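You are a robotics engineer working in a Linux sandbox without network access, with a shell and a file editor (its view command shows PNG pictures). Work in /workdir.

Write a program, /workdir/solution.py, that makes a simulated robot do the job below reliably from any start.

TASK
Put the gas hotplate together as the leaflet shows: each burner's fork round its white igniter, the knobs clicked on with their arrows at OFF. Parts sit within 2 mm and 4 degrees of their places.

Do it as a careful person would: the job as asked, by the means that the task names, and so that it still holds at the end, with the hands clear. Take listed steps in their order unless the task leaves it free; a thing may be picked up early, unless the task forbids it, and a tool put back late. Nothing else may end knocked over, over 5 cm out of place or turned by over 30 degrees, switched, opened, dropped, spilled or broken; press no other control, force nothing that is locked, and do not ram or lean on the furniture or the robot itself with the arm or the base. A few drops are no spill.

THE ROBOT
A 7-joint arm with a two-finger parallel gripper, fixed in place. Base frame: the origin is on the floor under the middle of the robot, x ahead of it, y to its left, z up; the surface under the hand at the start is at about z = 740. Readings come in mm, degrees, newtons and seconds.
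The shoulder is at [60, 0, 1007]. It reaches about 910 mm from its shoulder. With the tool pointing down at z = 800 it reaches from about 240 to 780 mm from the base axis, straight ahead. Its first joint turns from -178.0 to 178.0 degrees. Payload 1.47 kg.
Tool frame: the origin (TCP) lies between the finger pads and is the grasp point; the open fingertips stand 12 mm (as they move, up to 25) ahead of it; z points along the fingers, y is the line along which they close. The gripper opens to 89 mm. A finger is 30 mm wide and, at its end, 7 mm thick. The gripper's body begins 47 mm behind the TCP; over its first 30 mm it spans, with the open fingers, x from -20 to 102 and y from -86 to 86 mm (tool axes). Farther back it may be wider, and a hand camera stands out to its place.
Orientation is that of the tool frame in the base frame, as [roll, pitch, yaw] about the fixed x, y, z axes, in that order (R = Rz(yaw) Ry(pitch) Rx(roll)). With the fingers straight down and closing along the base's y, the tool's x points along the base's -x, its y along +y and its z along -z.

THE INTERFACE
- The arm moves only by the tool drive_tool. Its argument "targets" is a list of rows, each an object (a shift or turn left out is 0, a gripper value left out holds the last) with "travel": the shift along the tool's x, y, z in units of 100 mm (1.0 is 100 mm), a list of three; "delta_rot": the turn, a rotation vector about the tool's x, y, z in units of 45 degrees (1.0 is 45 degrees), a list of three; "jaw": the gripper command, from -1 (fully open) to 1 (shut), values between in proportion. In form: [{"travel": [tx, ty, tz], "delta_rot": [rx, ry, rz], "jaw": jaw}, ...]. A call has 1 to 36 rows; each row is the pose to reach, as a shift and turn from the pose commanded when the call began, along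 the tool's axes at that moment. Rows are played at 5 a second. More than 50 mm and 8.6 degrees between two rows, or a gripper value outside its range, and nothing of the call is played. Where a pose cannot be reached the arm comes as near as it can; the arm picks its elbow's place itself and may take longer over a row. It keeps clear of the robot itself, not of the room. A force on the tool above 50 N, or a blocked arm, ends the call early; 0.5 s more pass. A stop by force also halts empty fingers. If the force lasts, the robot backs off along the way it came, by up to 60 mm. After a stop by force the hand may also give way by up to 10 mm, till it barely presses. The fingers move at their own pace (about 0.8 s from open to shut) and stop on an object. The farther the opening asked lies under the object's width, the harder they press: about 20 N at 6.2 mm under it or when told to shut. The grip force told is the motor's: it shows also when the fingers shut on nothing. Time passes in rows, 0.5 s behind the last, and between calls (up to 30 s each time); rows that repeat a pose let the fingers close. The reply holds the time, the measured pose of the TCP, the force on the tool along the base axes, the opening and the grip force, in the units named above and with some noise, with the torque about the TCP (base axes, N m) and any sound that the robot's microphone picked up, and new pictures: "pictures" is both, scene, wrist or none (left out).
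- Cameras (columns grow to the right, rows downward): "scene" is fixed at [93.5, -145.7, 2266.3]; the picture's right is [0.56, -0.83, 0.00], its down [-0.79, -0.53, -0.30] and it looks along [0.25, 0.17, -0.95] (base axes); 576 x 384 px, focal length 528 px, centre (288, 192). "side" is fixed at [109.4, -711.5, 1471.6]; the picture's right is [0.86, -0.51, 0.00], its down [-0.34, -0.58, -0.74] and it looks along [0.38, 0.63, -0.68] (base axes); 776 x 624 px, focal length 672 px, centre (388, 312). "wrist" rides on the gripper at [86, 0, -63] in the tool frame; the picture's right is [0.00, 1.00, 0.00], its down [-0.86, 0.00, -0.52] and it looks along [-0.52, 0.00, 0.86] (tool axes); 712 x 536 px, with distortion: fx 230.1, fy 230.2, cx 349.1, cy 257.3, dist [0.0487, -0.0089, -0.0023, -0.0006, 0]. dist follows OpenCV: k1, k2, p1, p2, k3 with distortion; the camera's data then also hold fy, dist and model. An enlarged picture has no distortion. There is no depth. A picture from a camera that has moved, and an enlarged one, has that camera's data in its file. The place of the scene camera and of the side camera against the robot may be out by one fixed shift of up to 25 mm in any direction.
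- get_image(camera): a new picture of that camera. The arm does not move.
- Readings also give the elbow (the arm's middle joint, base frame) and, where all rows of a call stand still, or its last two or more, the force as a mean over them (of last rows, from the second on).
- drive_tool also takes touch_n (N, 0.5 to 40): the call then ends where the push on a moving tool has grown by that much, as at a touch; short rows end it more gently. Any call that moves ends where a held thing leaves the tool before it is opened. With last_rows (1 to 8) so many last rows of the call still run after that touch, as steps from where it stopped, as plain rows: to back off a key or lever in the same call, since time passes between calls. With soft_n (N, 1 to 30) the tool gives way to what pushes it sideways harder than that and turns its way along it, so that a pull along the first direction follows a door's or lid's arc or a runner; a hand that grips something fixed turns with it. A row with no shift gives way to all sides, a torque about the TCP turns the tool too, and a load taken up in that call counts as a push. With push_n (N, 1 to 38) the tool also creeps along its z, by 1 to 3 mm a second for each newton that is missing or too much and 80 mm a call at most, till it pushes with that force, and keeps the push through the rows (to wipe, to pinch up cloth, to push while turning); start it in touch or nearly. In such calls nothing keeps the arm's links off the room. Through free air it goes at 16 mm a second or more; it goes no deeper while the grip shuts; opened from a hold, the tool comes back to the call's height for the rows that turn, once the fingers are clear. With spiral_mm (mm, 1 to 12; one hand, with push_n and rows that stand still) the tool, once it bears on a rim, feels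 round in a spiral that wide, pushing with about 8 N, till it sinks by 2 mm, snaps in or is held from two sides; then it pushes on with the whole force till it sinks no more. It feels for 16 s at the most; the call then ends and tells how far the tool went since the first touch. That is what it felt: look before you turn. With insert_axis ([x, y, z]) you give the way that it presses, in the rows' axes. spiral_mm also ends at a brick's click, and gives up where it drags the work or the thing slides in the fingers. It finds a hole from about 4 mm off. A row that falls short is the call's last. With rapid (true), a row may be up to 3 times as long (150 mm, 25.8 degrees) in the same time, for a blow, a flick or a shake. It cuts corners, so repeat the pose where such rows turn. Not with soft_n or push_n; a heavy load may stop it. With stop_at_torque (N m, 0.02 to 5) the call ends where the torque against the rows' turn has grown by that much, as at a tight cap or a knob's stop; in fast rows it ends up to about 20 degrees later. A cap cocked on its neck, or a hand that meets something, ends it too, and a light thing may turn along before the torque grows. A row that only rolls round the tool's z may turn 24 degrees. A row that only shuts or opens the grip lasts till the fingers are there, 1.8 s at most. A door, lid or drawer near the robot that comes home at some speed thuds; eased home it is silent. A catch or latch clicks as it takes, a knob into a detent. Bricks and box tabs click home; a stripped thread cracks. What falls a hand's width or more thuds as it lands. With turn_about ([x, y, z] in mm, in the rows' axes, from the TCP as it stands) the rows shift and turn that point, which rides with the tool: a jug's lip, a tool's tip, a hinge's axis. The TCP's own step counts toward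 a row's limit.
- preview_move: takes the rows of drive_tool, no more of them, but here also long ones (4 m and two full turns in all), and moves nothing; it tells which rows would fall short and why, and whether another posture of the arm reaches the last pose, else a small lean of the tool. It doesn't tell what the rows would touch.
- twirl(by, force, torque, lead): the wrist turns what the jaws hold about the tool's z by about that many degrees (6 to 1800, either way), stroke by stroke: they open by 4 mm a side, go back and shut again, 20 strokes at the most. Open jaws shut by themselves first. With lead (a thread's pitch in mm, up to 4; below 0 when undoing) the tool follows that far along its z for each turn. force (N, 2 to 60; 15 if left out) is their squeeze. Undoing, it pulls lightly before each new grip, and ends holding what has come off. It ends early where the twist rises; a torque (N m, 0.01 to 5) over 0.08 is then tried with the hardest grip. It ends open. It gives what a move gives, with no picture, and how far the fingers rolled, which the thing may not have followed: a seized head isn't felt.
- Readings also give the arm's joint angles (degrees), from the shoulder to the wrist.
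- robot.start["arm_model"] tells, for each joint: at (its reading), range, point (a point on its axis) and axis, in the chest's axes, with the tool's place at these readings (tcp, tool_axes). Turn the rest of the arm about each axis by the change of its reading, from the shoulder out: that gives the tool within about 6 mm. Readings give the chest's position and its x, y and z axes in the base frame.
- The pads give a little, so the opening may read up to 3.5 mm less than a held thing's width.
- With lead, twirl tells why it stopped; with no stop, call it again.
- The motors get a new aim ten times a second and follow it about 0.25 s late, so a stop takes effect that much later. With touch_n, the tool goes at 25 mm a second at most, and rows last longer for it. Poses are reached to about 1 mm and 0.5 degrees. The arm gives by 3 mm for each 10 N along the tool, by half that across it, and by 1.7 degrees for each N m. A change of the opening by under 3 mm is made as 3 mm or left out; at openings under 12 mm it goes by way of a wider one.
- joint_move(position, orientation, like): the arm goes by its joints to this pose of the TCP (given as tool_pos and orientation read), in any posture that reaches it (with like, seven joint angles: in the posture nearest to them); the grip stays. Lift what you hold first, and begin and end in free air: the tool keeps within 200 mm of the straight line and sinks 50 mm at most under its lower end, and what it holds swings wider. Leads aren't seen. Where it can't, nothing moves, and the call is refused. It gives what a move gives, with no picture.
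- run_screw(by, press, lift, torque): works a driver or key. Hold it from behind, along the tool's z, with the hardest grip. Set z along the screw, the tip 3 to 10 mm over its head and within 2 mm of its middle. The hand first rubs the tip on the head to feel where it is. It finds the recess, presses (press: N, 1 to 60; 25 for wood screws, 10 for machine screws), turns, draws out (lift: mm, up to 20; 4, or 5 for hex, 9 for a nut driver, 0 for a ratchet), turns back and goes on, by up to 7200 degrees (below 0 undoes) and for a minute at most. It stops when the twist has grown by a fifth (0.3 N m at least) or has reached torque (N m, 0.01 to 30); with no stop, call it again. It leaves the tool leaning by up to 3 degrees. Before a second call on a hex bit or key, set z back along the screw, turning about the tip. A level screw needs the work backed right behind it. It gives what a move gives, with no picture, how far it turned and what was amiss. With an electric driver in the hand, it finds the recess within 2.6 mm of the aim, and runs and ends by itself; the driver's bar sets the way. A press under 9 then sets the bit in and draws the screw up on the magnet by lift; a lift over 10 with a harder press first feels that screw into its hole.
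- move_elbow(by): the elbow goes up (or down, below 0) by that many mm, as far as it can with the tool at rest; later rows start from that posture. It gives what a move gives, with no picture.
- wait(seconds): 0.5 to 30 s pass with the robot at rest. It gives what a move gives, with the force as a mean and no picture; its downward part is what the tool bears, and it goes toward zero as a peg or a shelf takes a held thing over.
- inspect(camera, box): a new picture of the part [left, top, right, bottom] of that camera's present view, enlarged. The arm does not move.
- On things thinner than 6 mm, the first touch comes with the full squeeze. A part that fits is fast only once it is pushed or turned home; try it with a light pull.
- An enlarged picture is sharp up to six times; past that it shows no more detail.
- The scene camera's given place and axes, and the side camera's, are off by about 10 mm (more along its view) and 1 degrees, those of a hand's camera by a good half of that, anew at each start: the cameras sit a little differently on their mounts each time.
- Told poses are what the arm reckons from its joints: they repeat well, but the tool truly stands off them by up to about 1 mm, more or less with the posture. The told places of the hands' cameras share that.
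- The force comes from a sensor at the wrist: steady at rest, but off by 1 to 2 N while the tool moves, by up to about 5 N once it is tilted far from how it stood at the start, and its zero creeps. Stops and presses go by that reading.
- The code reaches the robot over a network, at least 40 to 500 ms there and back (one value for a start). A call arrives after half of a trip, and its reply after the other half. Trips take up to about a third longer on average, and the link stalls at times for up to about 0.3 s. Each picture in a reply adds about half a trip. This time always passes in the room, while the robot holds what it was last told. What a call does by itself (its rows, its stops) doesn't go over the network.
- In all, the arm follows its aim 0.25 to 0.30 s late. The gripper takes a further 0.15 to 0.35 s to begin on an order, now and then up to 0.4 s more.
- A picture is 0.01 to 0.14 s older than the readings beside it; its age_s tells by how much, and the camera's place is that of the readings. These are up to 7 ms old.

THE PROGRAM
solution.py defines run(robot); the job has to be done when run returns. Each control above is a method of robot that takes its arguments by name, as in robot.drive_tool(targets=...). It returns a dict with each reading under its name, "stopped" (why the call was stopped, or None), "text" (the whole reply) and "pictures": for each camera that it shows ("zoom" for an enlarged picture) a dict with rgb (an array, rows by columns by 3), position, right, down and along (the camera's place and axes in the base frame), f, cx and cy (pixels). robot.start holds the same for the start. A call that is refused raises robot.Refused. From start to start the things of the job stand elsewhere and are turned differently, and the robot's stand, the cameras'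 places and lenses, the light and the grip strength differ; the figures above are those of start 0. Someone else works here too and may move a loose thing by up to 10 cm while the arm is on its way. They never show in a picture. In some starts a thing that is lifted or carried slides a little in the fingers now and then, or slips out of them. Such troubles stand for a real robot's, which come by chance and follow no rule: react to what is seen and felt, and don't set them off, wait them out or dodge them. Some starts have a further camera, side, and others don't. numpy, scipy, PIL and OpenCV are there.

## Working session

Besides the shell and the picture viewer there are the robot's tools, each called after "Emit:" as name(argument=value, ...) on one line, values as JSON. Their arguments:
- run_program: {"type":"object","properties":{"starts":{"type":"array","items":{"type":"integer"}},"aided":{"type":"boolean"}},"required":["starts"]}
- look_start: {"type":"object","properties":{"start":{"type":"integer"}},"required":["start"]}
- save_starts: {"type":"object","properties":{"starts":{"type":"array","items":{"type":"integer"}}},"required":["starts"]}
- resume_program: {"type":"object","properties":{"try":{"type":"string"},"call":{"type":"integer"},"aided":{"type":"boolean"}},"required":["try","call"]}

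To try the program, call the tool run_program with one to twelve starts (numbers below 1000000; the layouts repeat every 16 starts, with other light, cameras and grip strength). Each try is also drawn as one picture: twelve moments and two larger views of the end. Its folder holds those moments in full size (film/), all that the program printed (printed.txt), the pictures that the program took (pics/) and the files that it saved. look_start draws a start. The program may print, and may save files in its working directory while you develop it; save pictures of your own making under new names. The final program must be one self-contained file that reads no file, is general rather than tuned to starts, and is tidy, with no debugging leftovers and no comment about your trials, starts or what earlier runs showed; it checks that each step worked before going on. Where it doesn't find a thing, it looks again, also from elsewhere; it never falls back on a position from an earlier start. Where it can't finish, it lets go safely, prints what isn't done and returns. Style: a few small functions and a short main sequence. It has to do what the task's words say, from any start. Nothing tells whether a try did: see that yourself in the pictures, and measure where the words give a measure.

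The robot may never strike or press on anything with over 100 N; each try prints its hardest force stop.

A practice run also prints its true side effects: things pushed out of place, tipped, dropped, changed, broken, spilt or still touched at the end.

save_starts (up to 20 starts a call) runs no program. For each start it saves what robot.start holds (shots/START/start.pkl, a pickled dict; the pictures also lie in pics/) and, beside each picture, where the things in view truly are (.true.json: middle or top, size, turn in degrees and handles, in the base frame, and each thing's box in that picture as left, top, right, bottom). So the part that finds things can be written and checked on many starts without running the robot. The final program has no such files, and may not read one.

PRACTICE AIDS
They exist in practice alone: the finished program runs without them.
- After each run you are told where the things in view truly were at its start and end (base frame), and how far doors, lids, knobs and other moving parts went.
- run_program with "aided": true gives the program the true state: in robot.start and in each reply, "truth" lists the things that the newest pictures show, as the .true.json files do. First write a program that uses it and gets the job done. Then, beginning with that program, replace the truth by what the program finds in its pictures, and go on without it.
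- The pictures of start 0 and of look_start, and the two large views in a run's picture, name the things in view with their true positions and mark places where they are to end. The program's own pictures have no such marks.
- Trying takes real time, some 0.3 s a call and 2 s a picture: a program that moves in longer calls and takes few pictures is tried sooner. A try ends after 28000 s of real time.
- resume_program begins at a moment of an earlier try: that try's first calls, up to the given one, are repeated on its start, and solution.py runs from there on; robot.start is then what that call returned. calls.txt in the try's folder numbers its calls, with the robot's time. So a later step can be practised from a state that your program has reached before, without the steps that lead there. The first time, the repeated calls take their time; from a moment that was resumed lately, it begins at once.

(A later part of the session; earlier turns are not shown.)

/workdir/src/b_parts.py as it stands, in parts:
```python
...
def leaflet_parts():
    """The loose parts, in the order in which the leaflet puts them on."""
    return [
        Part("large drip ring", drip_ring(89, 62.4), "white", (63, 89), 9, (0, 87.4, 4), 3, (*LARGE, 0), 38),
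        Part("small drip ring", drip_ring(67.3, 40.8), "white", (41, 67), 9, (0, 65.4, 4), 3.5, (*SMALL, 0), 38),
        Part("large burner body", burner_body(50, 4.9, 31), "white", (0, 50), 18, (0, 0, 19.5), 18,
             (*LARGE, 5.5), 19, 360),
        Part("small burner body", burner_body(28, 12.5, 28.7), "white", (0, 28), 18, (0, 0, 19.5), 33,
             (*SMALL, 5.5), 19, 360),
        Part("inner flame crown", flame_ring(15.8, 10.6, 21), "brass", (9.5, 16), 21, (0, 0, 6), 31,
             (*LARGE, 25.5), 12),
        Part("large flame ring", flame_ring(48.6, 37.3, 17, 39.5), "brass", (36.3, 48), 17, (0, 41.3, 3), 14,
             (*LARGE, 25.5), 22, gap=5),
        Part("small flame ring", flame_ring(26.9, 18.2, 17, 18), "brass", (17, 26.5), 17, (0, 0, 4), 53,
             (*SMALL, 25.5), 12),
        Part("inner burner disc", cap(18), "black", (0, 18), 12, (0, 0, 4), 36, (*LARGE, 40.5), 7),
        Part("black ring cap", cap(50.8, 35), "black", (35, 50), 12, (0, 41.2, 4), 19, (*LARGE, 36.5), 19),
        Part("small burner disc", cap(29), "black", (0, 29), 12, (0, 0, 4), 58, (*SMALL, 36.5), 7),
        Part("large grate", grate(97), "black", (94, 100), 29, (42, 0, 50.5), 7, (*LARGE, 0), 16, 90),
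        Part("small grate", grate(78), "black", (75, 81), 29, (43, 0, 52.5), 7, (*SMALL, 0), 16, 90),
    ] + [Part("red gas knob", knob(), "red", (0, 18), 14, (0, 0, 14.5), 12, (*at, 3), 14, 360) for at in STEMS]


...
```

```bash
cd /workdir && cat src/f_job.py src/g_find.py
```

```text
# ---------------------------------------------------------------- moving about

TABLE = 740
CLEARANCE = 16


def depth_in(heights, points):
    """How deep points lie under a map of heights."""
    column, row = np.moveaxis(cells(points), -1, 0)
    return heights[row, column] - points[..., 2]


class Job:
    """What is known of the hotplate, its parts and the table, and what the hand holds."""

    def __init__(self, robot):
        self.arm = Arm(robot)
        self.eye = Eye(robot, self.arm)
        self.parts = leaflet_parts()
        self.base = None        # the hotplate's pose
        self.floor = TABLE
        self.table = self.leaflet = np.zeros(MAP.shape[:2])
        self.load = None        # the part in the fingers
        self.held = None        # its pose in the tool frame

    def seat(self, part):
        return self.base @ frame(*part.seat)

    def on_table(self, points):
        column, row = np.moveaxis(cells(points), -1, 0)
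        return self.table[row, column].all()

    def heights(self, margin, leave_out=()):
        """A map of how high things stand within a margin of each place."""
        if self.base is None:
            return np.full(MAP.shape[:2], TABLE + DECK + 100.0)
        heights = np.full(MAP.shape[:2], self.floor, np.float32)
        cv2.fillConvexPoly(heights, cells(apply(self.base, np.c_[OUTLINE, np.zeros(4)])), self.floor + DECK)
        fittings = [(*at, top) for places, top in ((IGNITERS, 37), ([LARGE, SMALL] + STEMS, 18), (SOCKETS, 6)) for at in places]
        points = np.vstack([apply(self.base, fittings)] + [apply(part.pose, solid_points(part)) for part in self.parts
                                                           if part.pose is not None and part not in leave_out])
        np.maximum.at(heights, tuple(cells(points).T[::-1]), points[:, 2])
        round_patch = cv2.getStructuringElement(cv2.MORPH_ELLIPSE, (2 * (margin // CELL) + 1,) * 2)
        return np.maximum(cv2.dilate(heights, round_patch), self.floor + self.leaflet)


def travel(job, goal, opening=None):
    """Takes the hand, with what it holds, up, over everything on the way, and down to the goal."""
    arm = job.arm
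    points = hand_points(max(arm.width, opening or 0))
    if job.load:
        points = np.vstack([points, apply(job.held, solid_points(job.load))])
    path = np.array([arm.aim] + arm.path(goal, 28))
    needs = np.maximum(depth_in(job.heights(24, [job.load]), apply(path, points)).max(axis=1) + CLEARANCE, 0)
    apart = abs(np.subtract.outer(np.arange(len(path)), np.arange(len(path))))
    lifts = np.max(needs - 25 * np.maximum(apart - 1, 0), axis=1)
    path = [raised(pose, lift) for pose, lift in zip(path, lifts)]
    arm.insist(arm.follow(between(arm.aim, path[0], 25) + path + between(path[-1], goal, 25) + [goal] * 2, opening))


def untwist(job):
    """Goes up into free air, and there back to the arm's plain posture."""
    angle = np.radians(bearing(job.arm.aim))
    rest = SHOULDER + (420 * np.cos(angle), 420 * np.sin(angle), 60)
    travel(job, frame(*rest - job.arm.aim[:3, 3]) @ job.arm.aim)
    job.arm.untwist(hand_pose(rest))


# ---------------------------------------------------------------- looking

def look_over_table(job):
    side = np.sign(bearing(job.arm.pose)) or 1
    views = []
    for angle in np.radians([50, 25, 0, -25, -50]) * side:
        travel(job, hand_pose(SHOULDER + (420 * np.cos(angle), 420 * np.sin(angle), 55), 0, 35), WIDEST)
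        views.append(job.eye.look())
    return views


def look_at(job, spot, points, distance, rolls):
    """Pictures of some points from above a spot, one for each roll of the hand."""
    poses = np.array([[hand_pose(spot, 0, tilt) @ frame(0, 0, 0, 0, 0, roll) @ frame(-25, 0, -distance) for roll in rolls]
                      for tilt in TILTS])
    views = []
    for pose in poses[np.argmin(strain(poses).max(axis=1) + 0.5 * TILTS)]:
        travel(job, pose, WIDEST)
        views.append(job.eye.look(points))
    return views


def measure_hotplate(job, views):
    """Finds the hotplate and calibrates the hand camera on it."""
    base = find_hotplate(views, TABLE + DECK)
    middle, views = apply(base, [np.r_[np.add(LARGE, SMALL) / 2, 0]])[0], []
    for roll, tilt, height in ((0, 32, 160), (-110, 0, 140), (-55, -20, 150), (0, 0, 130), (55, -20, 150), (110, 20, 150)):
        travel(job, hand_pose(middle + height * UP, roll, tilt))
        views.append(job.eye.look(extent(PLATE_EDGES, base, 15)))
    base, quality = calibrate(job.eye, views, base)
    if quality < 0.7:
        raise Trouble("the hotplate could not be measured")
    job.base, job.floor = base, base[2, 3] - DECK


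def find_parts(job, views):
    """Notes where the loose parts lie on the table, largest first."""
    job.table, job.leaflet = table_and_leaflet(views, job.base)
    free = job.table.copy()
    for part in sorted(job.parts, key=lambda part: -part.radii[1]):
        if not part.done:
            part.pose = find_part(part, views, job.floor, free)
            part.lost = part.pose is None
            if not part.lost and part.period != 90:
                cv2.circle(free, cells(part.pose[:3, 3]), int(part.radii[1] + 6) // CELL, 0, -1)


def best_fit(part, views, guesses, spreads, pivot=np.eye(4)):
    """The pose that the pictures confirm best, of those near the guesses. Earlier spreads are preferred."""
    fits = [(*fit(part.shape, views, guess, spread, pivot), rank) for guess in guesses for rank, spread in enumerate(spreads)]
    pose, quality, _ = max(fits, key=lambda found: found[1] - 0.04 * found[2])
    if quality < 0.33:
        raise Trouble(f"the {part.name} is not where it should be")
    return pose


def measure(job, part, *spreads):
    """Takes a picture of a part that lies about where it is thought to, and notes its true pose."""
    view = job.eye.look(extent(part.shape, part.pose, 16))
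    part.pose = best_fit(part, [view], [part.pose], spreads)


def measure_turn(job, part):
    """Looks at a part from above to see how it is turned."""
    views = look_at(job, part.pose[:3, 3], extent(part.shape, part.pose, 26), 125, [0])
    part.pose = best_fit(part, views, [part.pose @ spin(turn) for turn in range(0, 360, 24)], [(4, 4, 0.3, 0, 0, 10)])


def measure_load(job):
    """Notes how the part sits in the fingers; it may have slid or swung in them."""
    part = job.load
    view = job.eye.look(extent(part.shape, job.arm.pose @ job.held, 14))
    turn = 2 if part.period else 0.5
    spreads = (2, 0.7, 1.5, 2, 4, turn), (3, 0.7, 5, 2, 6, turn), (3, 0.7, 3, 2, 16, turn)
    job.held = inv(view.tool) @ best_fit(part, [view], [view.tool @ job.held], spreads, pinch(job))


def pinch(job):
    """Where the pads press on the load, as a pose in its frame."""
    return inv(job.held) @ frame(0, 0, tip_depth(job.load.width) - 8)


def guesses_for(job, part, views):
    """Poses at which a lost part may lie: wherever its colour shows, and under the place where it was last."""
    free = np.ones(MAP.shape[:2], np.uint8)
    for other in job.parts:
        if other is not part and other.name == part.name and other.pose is not None:
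            cv2.circle(free, cells(other.pose[:3, 3]), other.radii[1] // CELL, 0, -1)
    guesses = [find_part(part, views, job.floor + height, free) for height in (0, 20, 40, DECK, DECK + 15, DECK + 30, DECK + 45)]
    heights, flat = job.heights(4, [part]), frame(*part.pose[:2, 3]) @ spin(heading(part.pose))
    for shift in np.ndindex(5, 5):
        pose = frame(*(np.array(shift) - 2) * 18) @ flat
        guesses.append(raised(pose, np.percentile(depth_in(heights, apply(pose, face_points(part) * (1, 1, 0))), 70)))
    return [guess for guess in guesses if guess is not None]


def find_nearby(job, part):
    """Looks for a part round the place where it was last, and measures it however it lies there."""
    spot = np.r_[part.pose[:2, 3], job.floor + DECK / 2]
    box = spot + (170 + part.radii[1]) * np.array([(x, y, 0) for x in (-1, 1) for y in (-1, 1)])
    views = look_at(job, spot, box, 210, [-65, 0, 65])
    middle, turn = frame(0, 0, part.face / 2), 10 * bool(part.period)
    fits = [fit(part.shape, views, guess, (11, 11, 9, 12, 12, turn), middle) for guess in guesses_for(job, part, views)]
    pose, _ = max(fits, key=lambda found: found[1] * min(shows_colour(part, found[0], views), 0.7))
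    part.pose = pose
    views = look_at(job, pose[:3, 3], extent(part.shape, pose, 20), 125, [65, 0, -65])
    guesses = [pose @ spin(angle) for angle in (range(0, 360, 24) if part.period == 360 else [0])]
    pose = best_fit(part, views, guesses, [(2, 2, 2, 3, 3, turn), (5, 5, 5, 12, 12, turn)], middle)
    if shows_colour(part, pose, views) < 0.4:
        raise Trouble(f"the {part.name} is not to be seen")
    part.pose, part.lost = pose, False


def find_again(job, part):
    if part.pose is not None:
        with suppress(Trouble):
            return find_nearby(job, part)
    find_parts(job, look_over_table(job))
    if part.lost:
        raise Trouble(f"the {part.name} is not to be seen")
    find_nearby(job, part)
```

```bash
cd /workdir && cat src/h_handle.py src/i_main.py dbg/log.py dbg/drop.py build.sh rec.sh lg.sh
```

```text
# ---------------------------------------------------------------- handling the parts

PLAY = 12


def grip_costs(job, part, pose, leave_out):
    """How awkward each of a part's grips is with the part at this pose."""
    tools = pose @ grips(part)
    spots = apply(tools, hand_points(part.width + PLAY))
    clash = sum(weight * np.clip(depth_in(job.heights(margin, leave_out), spots) + 2, 0, 10).sum(axis=-1)
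                for margin, weight in ((4, 1), (12, 0.1)))
    return strain(tools) + strain(raised(tools, 70)) + clash + 0.03 * abs(wrist_roll(tools))


def plan(job, part, start, end, lifted=True):
    """The grip that suits the arm best at both ends of a move, the part's pose at the end, and the cost.

    Knobs, and parts that are held off their middle, are lifted only with the fingers about upright."""
    stack = [other for other in job.parts if other.done and other.seat[:2] == part.seat[:2]]
    taking, putting = grip_costs(job, part, start, [part]), grip_costs(job, part, end, stack + [part])
    total = taking[:, None] + putting + 0.7 * TILTS
    if lifted and (any(part.hold[:2]) or part.colour == "red"):
        total += TILTS ** 2 / 6
    if part.period == 360 or not lifted:
        total[~np.eye(len(taking), dtype=bool)] = np.inf
    first, last, side, tilt = np.unravel_index(total.argmin(), total.shape)
    grip, end_grip = grips(part)[[first, last], side, tilt]
    return grip, end @ end_grip @ inv(grip), total.min()


def drawn_back(tool, by):
    """A tool pose moved upward in the plane of the pads."""
    return frame(*by * unit(UP - tool[:3, 1] * tool[2, 1])) @ tool


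def pick_up(job, part, grip):
    arm, turn = job.arm, 3 * bool(part.period)
    travel(job, drawn_back(part.pose @ grip, 60), part.width + PLAY)
    measure(job, part, (3, 3, 0.5, 0, 0, turn), (12, 12, 0.5, 0, 0, 3 * turn))
    tool = part.pose @ grip
    if not (arm.go(drawn_back(tool, 24), step=20) and arm.go(tool, step=3, touch_n=5)):
        raise Trouble(f"the fingers met something on their way to the {part.name}")
    arm.set_fingers(0)
    if not max(part.width - 4.5, 1.5) < arm.width < part.width + 3:
        raise Trouble(f"the fingers did not close on the {part.name}")
    job.load, job.held = part, inv(arm.pose) @ part.pose


def let_go(job):
    arm = job.arm
    opening = 14
    if job.load:
        job.load.pose, opening = arm.pose @ job.held, max(job.load.width + 6, 14)
    job.load = None
    arm.set_fingers(max(opening, arm.width))
    clear = drawn_back(arm.aim, 60)
    arm.follow(between(arm.aim, clear, 12) + [clear] * 2)


def put_back(job):
    """Lowers what is still in the fingers to where it was taken from, and lets go."""
    arm = job.arm
    if job.load and arm.width > 1.5:
        with suppress(Trouble):
            travel(job, raised(job.load.pose, CLEARANCE) @ inv(job.held))
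        arm.go(raised(arm.aim, -200), step=3, touch_n=4)
    let_go(job)


def handy_place(job, part):
    """A place to which the part can slide freely, and from which it is easily taken to its seat."""
    heights, outline = job.heights(14, [part]), solid_points(part) * (1, 1, 0)
    shifts = [(0, 0)] + [way * np.array([np.cos(angle), np.sin(angle)]) for way in (40, 80, 120, 160, 200)
                         for angle in np.radians(bearing(part.pose) + 180 + np.array([-40, -20, 0, 20, 40]))]
    places = []
    for shift in shifts:
        swept = apply(np.array([frame(*share * np.array(shift)) for share in np.linspace(0.2, 1, 6)]) @ part.pose, outline)
        if not any(shift) or (depth_in(heights, swept).max() < 4 and job.on_table(swept)):
            places += [frame(*shift) @ part.pose @ spin(turn) for turn in ((0, 90) if part.colour == "red" else (0,))]
    return min(places, key=lambda place: plan(job, part, place, job.seat(part))[2] + 0.1 * norm(place[:2, 3] - part.pose[:2, 3]))


def make_handy(job, part):
    """Slides a part nearer, or turns it, if the arm cannot well take it to its seat as it lies."""
    if lean(part.pose) > 4 or plan(job, part, part.pose, job.seat(part))[2] < 70:
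        return
    place = handy_place(job, part)
    if not np.allclose(place, part.pose):
        grip, place, _ = plan(job, part, part.pose, place, lifted=False)
        pick_up(job, part, grip)
        job.arm.follow(job.arm.path(raised(place, 1) @ inv(job.held), 10))
        let_go(job)
        measure(job, part, (4, 4, 0.5, 0, 0, 4 * bool(part.period)))


def landing(job, place, share=1):
    """The load's pose as it first meets its place: a grate may hang askew, and then lands on its far feet."""
    if job.load.period != 90:
        return place
    pose, side = job.arm.pose @ job.held, np.round(unit(pinch(job)[:2, 3]))
    sag = np.degrees(np.arcsin(pose[2, :2] @ side))
    feet = frame(*-side * np.mean(job.load.radii))
    return place @ feet @ frame(0, 0, 0, *share * sag * np.cross([*side, 0], UP)) @ inv(feet)


def swing_level(job, place):
    """Sets a hanging grate's far feet into their sockets, then lowers its near side while it turns in the fingers."""
    arm = job.arm
    spots = [(landing(job, place, share) @ pinch(job))[:3, 3] for share in np.linspace(1, 0, 16)]
    tool = landing(job, place) @ inv(job.held)
    arm.go(tool, step=2, touch_n=4)
    tools = [frame(*spot - spots[0]) @ tool for spot in spots]
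    arm.follow(tools, touch_n=9)
    job.held = inv(tools[-1]) @ place


def offset_from(job, place):
    """How far the load is beside a place, and how far over it."""
    shift = (inv(place) @ job.arm.pose @ job.held)[:3, 3]
    return norm(shift[:2]), shift[2] - job.load.gap


def set_down(job, place):
    """Carries the load over its place and lowers it until it bears there."""
    arm, part = job.arm, job.load
    if part.period == 90:
        arm.insist(arm.go(raised(arm.aim, 60), step=10))
        measure_load(job)
    for _ in range(3):
        travel(job, raised(landing(job, place), part.entry + 16) @ inv(job.held))
        measure_load(job)
        arm.insist(arm.go(raised(landing(job, place), part.entry + 2) @ inv(job.held), step=10))
        if lean(landing(job, place)) > 2.5:
            swing_level(job, place)
        touched = not arm.go(raised(place, -4) @ inv(job.held), step=2, touch_n=4) and "asked" in (arm.reply["stopped"] or "")
        if touched and offset_from(job, place)[1] > 4:
            arm.play([arm.aim] * 2, push_n=6, spiral_mm=3, insert_axis=(-UP @ arm.aim[:3, :3]).tolist())
        if arm.width < 1.5:
            raise Trouble(f"the {part.name} slipped out")
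        if max(offset_from(job, place)) < 4:
            return
    raise Trouble(f"the {part.name} does not go on to its seat")


def press_home(job):
    arm = job.arm
    for force in (30, 40):
        arm.go(raised(arm.aim, -24), step=2, touch_n=force)
        if "snap" in arm.reply.get("heard", ""):
            return
    raise Trouble("the knob does not click on")


# ---------------------------------------------------------------- the job

ATTEMPTS = 8


def is_seated(job, part, tolerance):
    error = inv(job.seat(part)) @ part.pose
    turn = wrap(heading(error), part.period) if part.period else 0
    return norm(error[:2, 3]) < tolerance and abs(error[2, 3]) < 2.5 and lean(error) < 3 and abs(turn) < 3.5


def put_on(job, part):
    """Takes a part to its seat, lets go, and measures where it has come to rest."""
    make_handy(job, part)
    grip, place, _ = plan(job, part, part.pose, job.seat(part))
    pick_up(job, part, grip)
    set_down(job, place)
    if part.colour == "red":
        press_home(job)
    let_go(job)
    part.pose, turn = place, 2 * bool(part.period)
    measure(job, part, (1.5, 1.5, 1.5, 2, 2, turn), (8, 8, 5, 8, 8, 2 * turn))


def mount(job, part):
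    """Puts a part on its seat, finding it anew and trying again after any mishap."""
    for attempt in range(ATTEMPTS):
        try:
            if job.arm.is_twisted():
                untwist(job)
            if part.lost:
                find_again(job, part)
            elif part.period == 360:
                measure_turn(job, part)
            tolerance = 1.6 if attempt < 3 else 2
            if part.colour == "red" or not is_seated(job, part, tolerance):
                put_on(job, part)
            part.done = is_seated(job, part, tolerance)
            if part.done:
                return
        except Trouble as trouble:
            print(trouble)
            put_back(job)
        part.lost = True
    raise Trouble(f"the {part.name} could not be put on")


def run(robot):
    job = Job(robot)
    views = look_over_table(job)
    measure_hotplate(job, views)
    find_parts(job, views)
    for part in job.parts:
        mount(job, part)
    travel(job, hand_pose(job.base[:3, 3] + 220 * UP), WIDEST)


import pickle, traceback
np.set_printoptions(precision=1,suppress=True,linewidth=200)
_G=globals(); _L=[]; _T=[]; _J=[None]; _ctx=['']
def _say(*a): _T.append(' '.join(str(x) for x in a))
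def _wrap(name,after=None,tag=True):
    if name not in _G: return
    f=_G[name]
    def g(*a,**k):
        old=_ctx[0]
        if tag: _ctx[0]=name
        try: r=f(*a,**k)
        except Trouble as t:
            if not hasattr(t,'said'): t.said=1; _say('!!',name,t)
            raise
        finally: _ctx[0]=old
        if after: after(r,*a,**k)
        return r
    _G[name]=g
_look=Eye.look
class _Spy:
    def __init__(s,r): s.r=r; s.last={}
    def __getattr__(s,k): return getattr(s.r,k)
    def inspect(s,**k):
        s.last=s.r.inspect(**k); return s.last
def _true(pose,name):
    t=[t for t in _L[-1]['truth'] or [] if t['name']==name]
    if not t: return None,None
    h={'drip':7,'large burner body':15.6,'small burner body':14.5,'crown':10.5,'flame ring':8.5,'disc':7,'cap':7,'grate':33.8,'knob':13.6}
    c=apply(pose,[(0,-6.05*('body' in name),[v for k,v in h.items() if k in name][0])])[0]
    return min(t,key=lambda t:norm(c-t['centre'])),c
def _truth(pose,name):
    t,c=_true(pose,name); tilt=np.degrees(np.arccos(np.clip(pose[2,2],-1,1)))
    if not t: return 'tilt %.0f'%tilt
    return 'ERR %s tilt %.0f/%s'%(c-t['centre'],tilt,t.get('tilt'))+(' yaw %.1f'%wrap(heading(pose)-t['yaw'],90) if any(k in name for k in('body','knob','grate')) else '')
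def look(self,points=None):
    v=_look(self,points); v.n=len(_L); j=_J[0]
    _L.append(dict(tag=_ctx[0],jpg=cv2.imencode('.png',v.rgb.astype(np.uint8))[1],focal=v.focal,centre=v.centre,tool=v.tool,width=v.width,told=self.told_mount,mount=self.mount,fits=[],truth=self.robot.last.get('truth'),time=self.robot.last.get('time'),
       base=j.base if j else None,part=_J[1] if len(_J)>1 else None,table_colour=v.table_colour,parts=[(p.pose,p.done,p.lost) for p in j.parts] if j else None,index=_J[2] if j else None,held=j.held if j else None))
    return v
Eye.look=look
_fit=fit
def fit(shape,views,pose,spread,pivot=np.eye(4)):
    r=_fit(shape,views,pose,spread,pivot); _L[views[-1].n]['fits'].append(dict(prior=pose,pose=r[0],q=r[1],spread=spread,pivot=pivot,n=len(shape))); return r
def _best(pose):
    f=min(_L[-1]['fits'],key=lambda f:norm(f['pose']-pose)); _L[-1]['chosen']=f
    return '#%d q%.2f s%g d%s'%(len(_L)-1,f['q'],max(f['spread'][:5]),values_of(inv(f['prior']@f['pivot'])@f['pose']@f['pivot']))+' '+_truth(pose,_L[-1]['part'])
_play=Arm.play
def play(self,poses,opening=None,**o):
    ok=_play(self,poses,opening,**o); r=self.reply
    extra={k:v for k,v in r.items() if k not in('stopped','text','time','tool_pos','orientation','ft_force','torque','width','gripper_force','joint angles','elbow','chest position','chest axes','pictures','truth')}
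    extra={k:v for k,v in extra.items() if not k.startswith(('joints allow','mean','stopped in','stops so'))}
    st=(r['stopped'] or '').replace('stopped in row','@').replace(': the force on the tool changed by as much as was asked',' TOUCH').split('; the commanded')[0]
    _say('   .',_ctx[0],len(poses),{k:v for k,v in o.items() if k!='insert_axis'} or '',opening,'ok' if ok else 'NO',r['tool_pos'],'e',self.pose[:3,3]-poses[-1][:3,3],'F',r['ft_force'],'w',r['width'],'G',r['gripper_force'],'J',np.round(r['joint angles']).astype(int),st,extra or '','t',r['time'])
    return ok
Arm.play=play
_wrap('best_fit',lambda r,p,*a,**k:_say('  fit',_ctx[0],_best(r),r[:3,3]),False)
_wrap('plan',lambda r,j,p,s,*a,**k:_ctx[0]=='put_on' and _say('  plan tilt %.0f roll %.0f -> %.0f cost %.0f'%(lean(r[0]),wrist_roll(s@r[0]),wrist_roll(r[1]@r[0]),r[2])),False)
_wrap('handy_place',lambda r,j,p:_say('  handy',r[:2,3]-p.pose[:2,3],'%.0f'%wrap(heading(r)-heading(p.pose))))
_wrap('set_down',lambda r,j,p,*a:_say('  down',values_of(inv(p)@j.arm.pose@j.held)))
_wrap('put_on',lambda r,j,p:_say('  seated',is_seated(j,p,1.6),values_of(inv(j.seat(p))@p.pose)))
_wrap('untwist',lambda r,j:_say('  untwist',np.round(j.arm.reply['joint angles']),j.arm.reply['stopped']))
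_wrap('find_nearby',lambda r,j,p:_say('  REFOUND #%d'%(len(_L)-1),p.pose[:3,3],_truth(p.pose,p.name)))
_wrap('measure_hotplate',lambda r,j,*a:_say('base',values_of(j.base),values_of(inv(j.eye.told_mount)@j.eye.mount)))
_wrap('find_parts',lambda r,j,*a:_say('found',[None if p.pose is None else p.pose[:2,3].round().astype(int).tolist() for p in j.parts]))
for _n in('travel','pick_up','let_go','press_home','look_over_table','make_handy','measure','measure_turn','measure_load','swing_level','put_back','find_again','turn_over'): _wrap(_n)
_mount=mount
def mount(j,p):
    _J[:]=[j,p.name,j.parts.index(p)]; _say('==',p.name); return _mount(j,p)
_run=run
def run(robot):
    try: _run(_Spy(robot))
    except Exception: print(traceback.format_exc()); _say(traceback.format_exc())
    pickle.dump(_L,open('log.pkl','wb')); open('log.txt','w').write('\n'.join(_T)+'\n')

# lets each part go once on its way, mostly over or next to the hotplate
class _Skip(Exception): pass
_rng=np.random.default_rng(); _dropped=set()
_travel=travel
def travel(job,goal,opening=None):
    arm=job.arm; part=job.load
    if part is None or part in _dropped or _ctx[0]!='set_down': return _travel(job,goal,opening)
    _dropped.add(part); got=[]
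    arm.follow=lambda rows,*a,**k:got.extend(rows) or True
    _travel(job,goal,opening); del arm.follow
    at=apply(inv(job.base),(np.array(got)@job.held)[:,:3,3])[:,:2]
    rim=np.minimum(at-OUTLINE[0],OUTLINE[2]-at).min(axis=1)
    first=int(np.argmax(rim>-part.radii[1]-15)); k=int(_rng.integers(first,len(got)-2))
    if k>30: arm.follow(got[:k-20]); got=got[k-20:]; k=20
    rows=got[:k+3]; steps=values_of(inv(arm.aim)@np.array(rows)); jaw=float(1-2*max(part.width+6,14)/WIDEST)
    T=[{"travel":(s[:3]/100).tolist(),"delta_rot":(s[3:]/45).tolist(),**({'jaw':jaw} if i>=k else {})} for i,s in enumerate(steps)]
    arm.note(arm.robot.drive_tool(targets=T)); arm.aim=arm.pose; arm.width=0
    _say('  DROP at',(got[k]@job.held)[:3,3],'rim %.0f'%rim[min(k,len(rim)-1)])
    raise Trouble('dropped on purpose')
_again=find_again
def find_again(job,part):
    try: _again(job,part)
    finally:
        t=_true(part.pose,part.name)[0] if part.pose is not None else None
        _say('  TRUE',t and (t['centre'],t['tilt']))
        if t and t['tilt']>45 and 'turn_over' not in _G:
            c=np.array(t['centre']); _ctx[0]='flipped'
            look_at(job,c,c+(part.radii[1]+20)*np.array([(x,y,z) for x in(-1,1) for y in(-1,1) for z in(-.3,.3)]),125,[-65,0,65])
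            part.pose=frame(*c); raise _Skip()
_mount2=mount
def mount(j,p):
    try: _mount2(j,p)
    except (_Skip,Trouble) as e: _say('  SKIPPED',p.name,repr(e)); j.load=None
ATTEMPTS=4
#!/bin/bash
cd /workdir; cat src/[a-y]*.py "$@" > solution.py; python -m py_compile solution.py && wc -l solution.py
#!/bin/bash
for d in runs/$1*; do echo "--- $d"; grep -E "^==|DROP|REFOUND|TRUE|!!|SKIP|seated" $d/log.txt | grep -v "on purpose" | sed -E -e 's/ +/ /g' -e 's/REFOUND (#[0-9]+) \[[^]]*\]/F\1/' -e 's/DROP at \[[^]]*\]/D/' -e 's/TRUE \(\[([0-9-]+)\.0, ([0-9-]+)\.0, ([0-9]+)\.0\], ([0-9]+)\)/T(\1,\2,\3 \4)/' -e 's/ seated True.*/ OK/' -e 's/ seated False/ BAD/' -e 's/the arm did not get to its goal: //' -e 's/; the commanded.*//' -e 's/SKIPPED.*/SKIP/' -e 's/the (large|small|inner|black|red) [a-z]+( (ring|body|crown|disc|cap|knob))? //' -e 's/stopped in row/@/' | tr -d '\n' | sed 's/==/\n/g' | cut -c1-${2:-330}; done
#!/bin/bash
# lg.sh RUNDIR_PREFIX 'from' 'to'
awk "/$2/{f=1} f{print} f&&/$3/&&!/$2/{exit}" runs/$1*/log.txt | sed -e 's/ J \[[^]]*\]//' -e 's/  */ /g' -e "s/'//g" | cut -c1-${4:-230}
```

```bash
cd /workdir && python - <<'E'
import re
p='src/h_handle.py'; s=open(p).read()
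s=s.replace("PLAY = 12\n","PLAY = 12        # the fingers open this much wider than a part\nEMPTY = 0.7      # under this opening they hold nothing\n")
s=s.replace("max(part.width - 4.5, 1.5)","max(part.width - 4.5, EMPTY)").replace("arm.width > 1.5","arm.width > EMPTY").replace("arm.width < 1.5","arm.width < EMPTY")
open(p,'w').write(s)
p='src/b_parts.py'; s=open(p).read()
s=s.replace('"white", (0, 28), 18, (0, 0, 19.5), 33','"white", (0, 28), 18, (0, 0, 19.5), 33')
open(p,'w').write(s)
E
cat dev.py mkcases.py t13.py; ./build.sh dbg/log.py; ls runs
```

```text
import glob,json,pickle,cv2,numpy as np,types,sys
from sheet import sheet
S=types.ModuleType('S'); sys.modules['S']=S
exec(''.join(open(f).read() for f in sorted(glob.glob('/workdir/src/[a-y]*.py'))),S.__dict__)
globals().update({k:v for k,v in S.__dict__.items() if not k.startswith('__')})
class FakeArm: width=88.7
class FakeEye:
    def __init__(s,told,mount=None): s.told_mount=told; s.mount=told if mount is None else mount; s.arm=FakeArm()
def eye_of(start):
    a=FakeArm(); S.Arm.note(a,start); return FakeEye(inv(a.pose)@told_pose(start['pictures']['wrist']))
def overlay(v,shape,pose,im=None,col=(0,255,0),gamma=1):
    if im is None: im=np.ascontiguousarray((255*(v.rgb[...,::-1]/255)**gamma).astype(np.uint8))
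    P,n=v.edges(shape,pose); ok=v.shows(P)
    for u in v.pixels(P)[ok]: cv2.circle(im,(int(round(u[0]*16)),int(round(u[1]*16))),18,col,-1,cv2.LINE_AA,4)
    return im
def txt(im,t,y=22):
    cv2.putText(im,t,(4,y),0,.7,(0,0,0),4); cv2.putText(im,t,(4,y),0,.7,(0,255,255),1); return im
np.set_printoptions(precision=2,suppress=True,linewidth=170)
PARTS={p.name:p for p in leaflet_parts()}
class LazyView(View):
    @property
    def rgb(s):
        if s.key not in _cache:
            if len(_cache)>16: _cache.pop(next(iter(_cache)))
            _cache[s.key]=cv2.imdecode(s.log['jpg'],1).astype(np.float32)
        return _cache[s.key]
_cache={}
import functools
@functools.lru_cache(2)
def load_run(d):
    L=pickle.load(open(glob.glob(f'/workdir/runs/{d}*/log.pkl')[0],'rb')); out=[]
    eye=FakeEye(L[0]['told'],L[-1]['mount'])
    for k,l in enumerate(L):
        v=LazyView.__new__(LazyView); v.key=(d,k); v.focal=l['focal']; v.centre=l['centre']; v.tool=l['tool']; v.width=l['width']; v.eye=eye
        v.table_colour=l.get('table_colour',np.array([70.,95,130])); v.log=l; v.tag=l['tag']; v.part=PARTS.get(l['part']); v.base=l['base']; v.fits=l['fits']; v.n=k; v.fit=l.get('chosen') or (max(l['fits'],key=lambda f:f['q']) if l['fits'] else None); out.append(v)
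    return out
def show(V,ids,cols=4,w=2000,gamma=.8,out='v/a.png'):
    ims=[]
    for k in ids:
        v=V[k]; im=np.ascontiguousarray((255*(v.rgb[...,::-1]/255)**gamma).astype(np.uint8))
        if v.fit:
            sh=v.part.shape if v.part is not None and len(v.part.shape)==v.fit['n'] else S.FITTING_EDGES if v.fit['n']==len(S.FITTING_EDGES) else None
            if sh is not None: overlay(v,sh,v.fit['pose'],im)
        ims.append(txt(im,'%d %s %s'%(k,v.tag,'%.2f'%v.fit['q'] if v.fit else '')))
    cv2.imwrite(out,sheet(ims,cols,w))

def fake_job(v):
    j=Job.__new__(Job); j.parts=leaflet_parts(); j.base=v.base; j.floor=v.base[2,3]-DECK; j.leaflet=np.zeros(MAP.shape[:2]); j.table=np.ones(MAP.shape[:2],np.uint8); j.load=None; j.eye=v.eye
    for p,(pose,done,lost) in zip(j.parts,v.log.get('parts') or []): p.pose,p.done,p.lost=pose,done,lost
    return j
def true_of(v,name,near):
    t=[t for t in v.log['truth'] or [] if t['name']==name]
    return min(t,key=lambda t:norm(near[:2]-t['centre'][:2])) if t else None
from dev import *
import sys
cases=[]
for d in sorted(sum([glob.glob(f'runs/{r}_*') for r in sys.argv[1:]],[])):
    run=d[5:]; V=load_run(run); seen=[]
    k=0
    while k<len(V):
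        v=V[k]
        if v.tag=='find_nearby' and k+2<len(V) and V[k+2].tag=='find_nearby':
            wide=V[k:k+3]; close=[w for w in V[k+3:k+6] if w.tag=='find_nearby']; k+=3+len(close)
            j=fake_job(v); part=j.parts[v.log['index']]
            T=[t for w in wide for t in w.log['truth'] or [] if t['name']==part.name]
            if 'knob' in part.name: T=[t for t in T if all(o is part or o.name!=part.name or o.pose is None or norm(o.pose[:2,3]-t['centre'][:2])>12 for o in j.parts)]
            t=T[0] if T else None
            if t is None: print(run,v.n,part.name,'not in view'); continue
            if any(n==part.name and norm(np.subtract(c,t['centre']))<3 for n,c in seen): continue
            seen.append((part.name,t['centre']))
            flip=[w for w in V[k:k+22] if w.tag=='flipped' and w.part.name==part.name][:3]
            if flip: close=flip
            ok=len(close)==3 and all(np.all(abs(w.pixels(np.array([t['centre']]))[0]-(356,268))<(200,170)) for w in close)
            cases.append(dict(run=run,wide=[w.n for w in wide],close=[w.n for w in close] if ok else None,truth=t))
        else: k+=1
pickle.dump(cases,open('cases.pkl','wb')); print(len(cases),sum(c['close'] is not None for c in cases))
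from dev import *
import time
for run,n,at in (('015_start29',30,(503.5,146.8,806)),('015_start22',35,(514,121,880)),('015_start29',78,(365,50,855))):
    V=load_run(run); views=V[n-2:n+1]; j=fake_job(V[n]); part=[p for p in j.parts if p.name==V[n].part.name][0]; part.pose=frame(*at)
    t=time.time(); G=guesses_for(j,part,views); t1=time.time()
    fits=[fit(part.shape,views,g,(11,11,9,12,12,10*bool(part.period)),frame(0,0,part.face/2)) for g in G]
    sc=[(q,shows_colour(part,p,views)) for p,q in fits]; o=np.argsort([-q*min(c,.7) for q,c in sc])
    print(run,part.name,len(G),'%.1f %.1f s'%(t1-t,time.time()-t1),true_of(V[n],part.name,np.array(at)))
    for k in o[:5]: print('  ',k,np.array(sc[k]),fits[k][0][:3,3],'%.0f'%lean(fits[k][0]))
1139 solution.py
002_start1
003_start1
004_start1
005_start1
006_start1
007_start1
008_start1
009_start16
009_start21
010_start18
010_start19
010_start20
010_start22
010_start25
010_start29
010_start30
010_start43
011_start17
012_start17
012_start18
013_start27
014_start43
015_start18
015_start21
015_start22
015_start25
015_start29
015_start43
016_start22
016_start23
016_start24
016_start26
```

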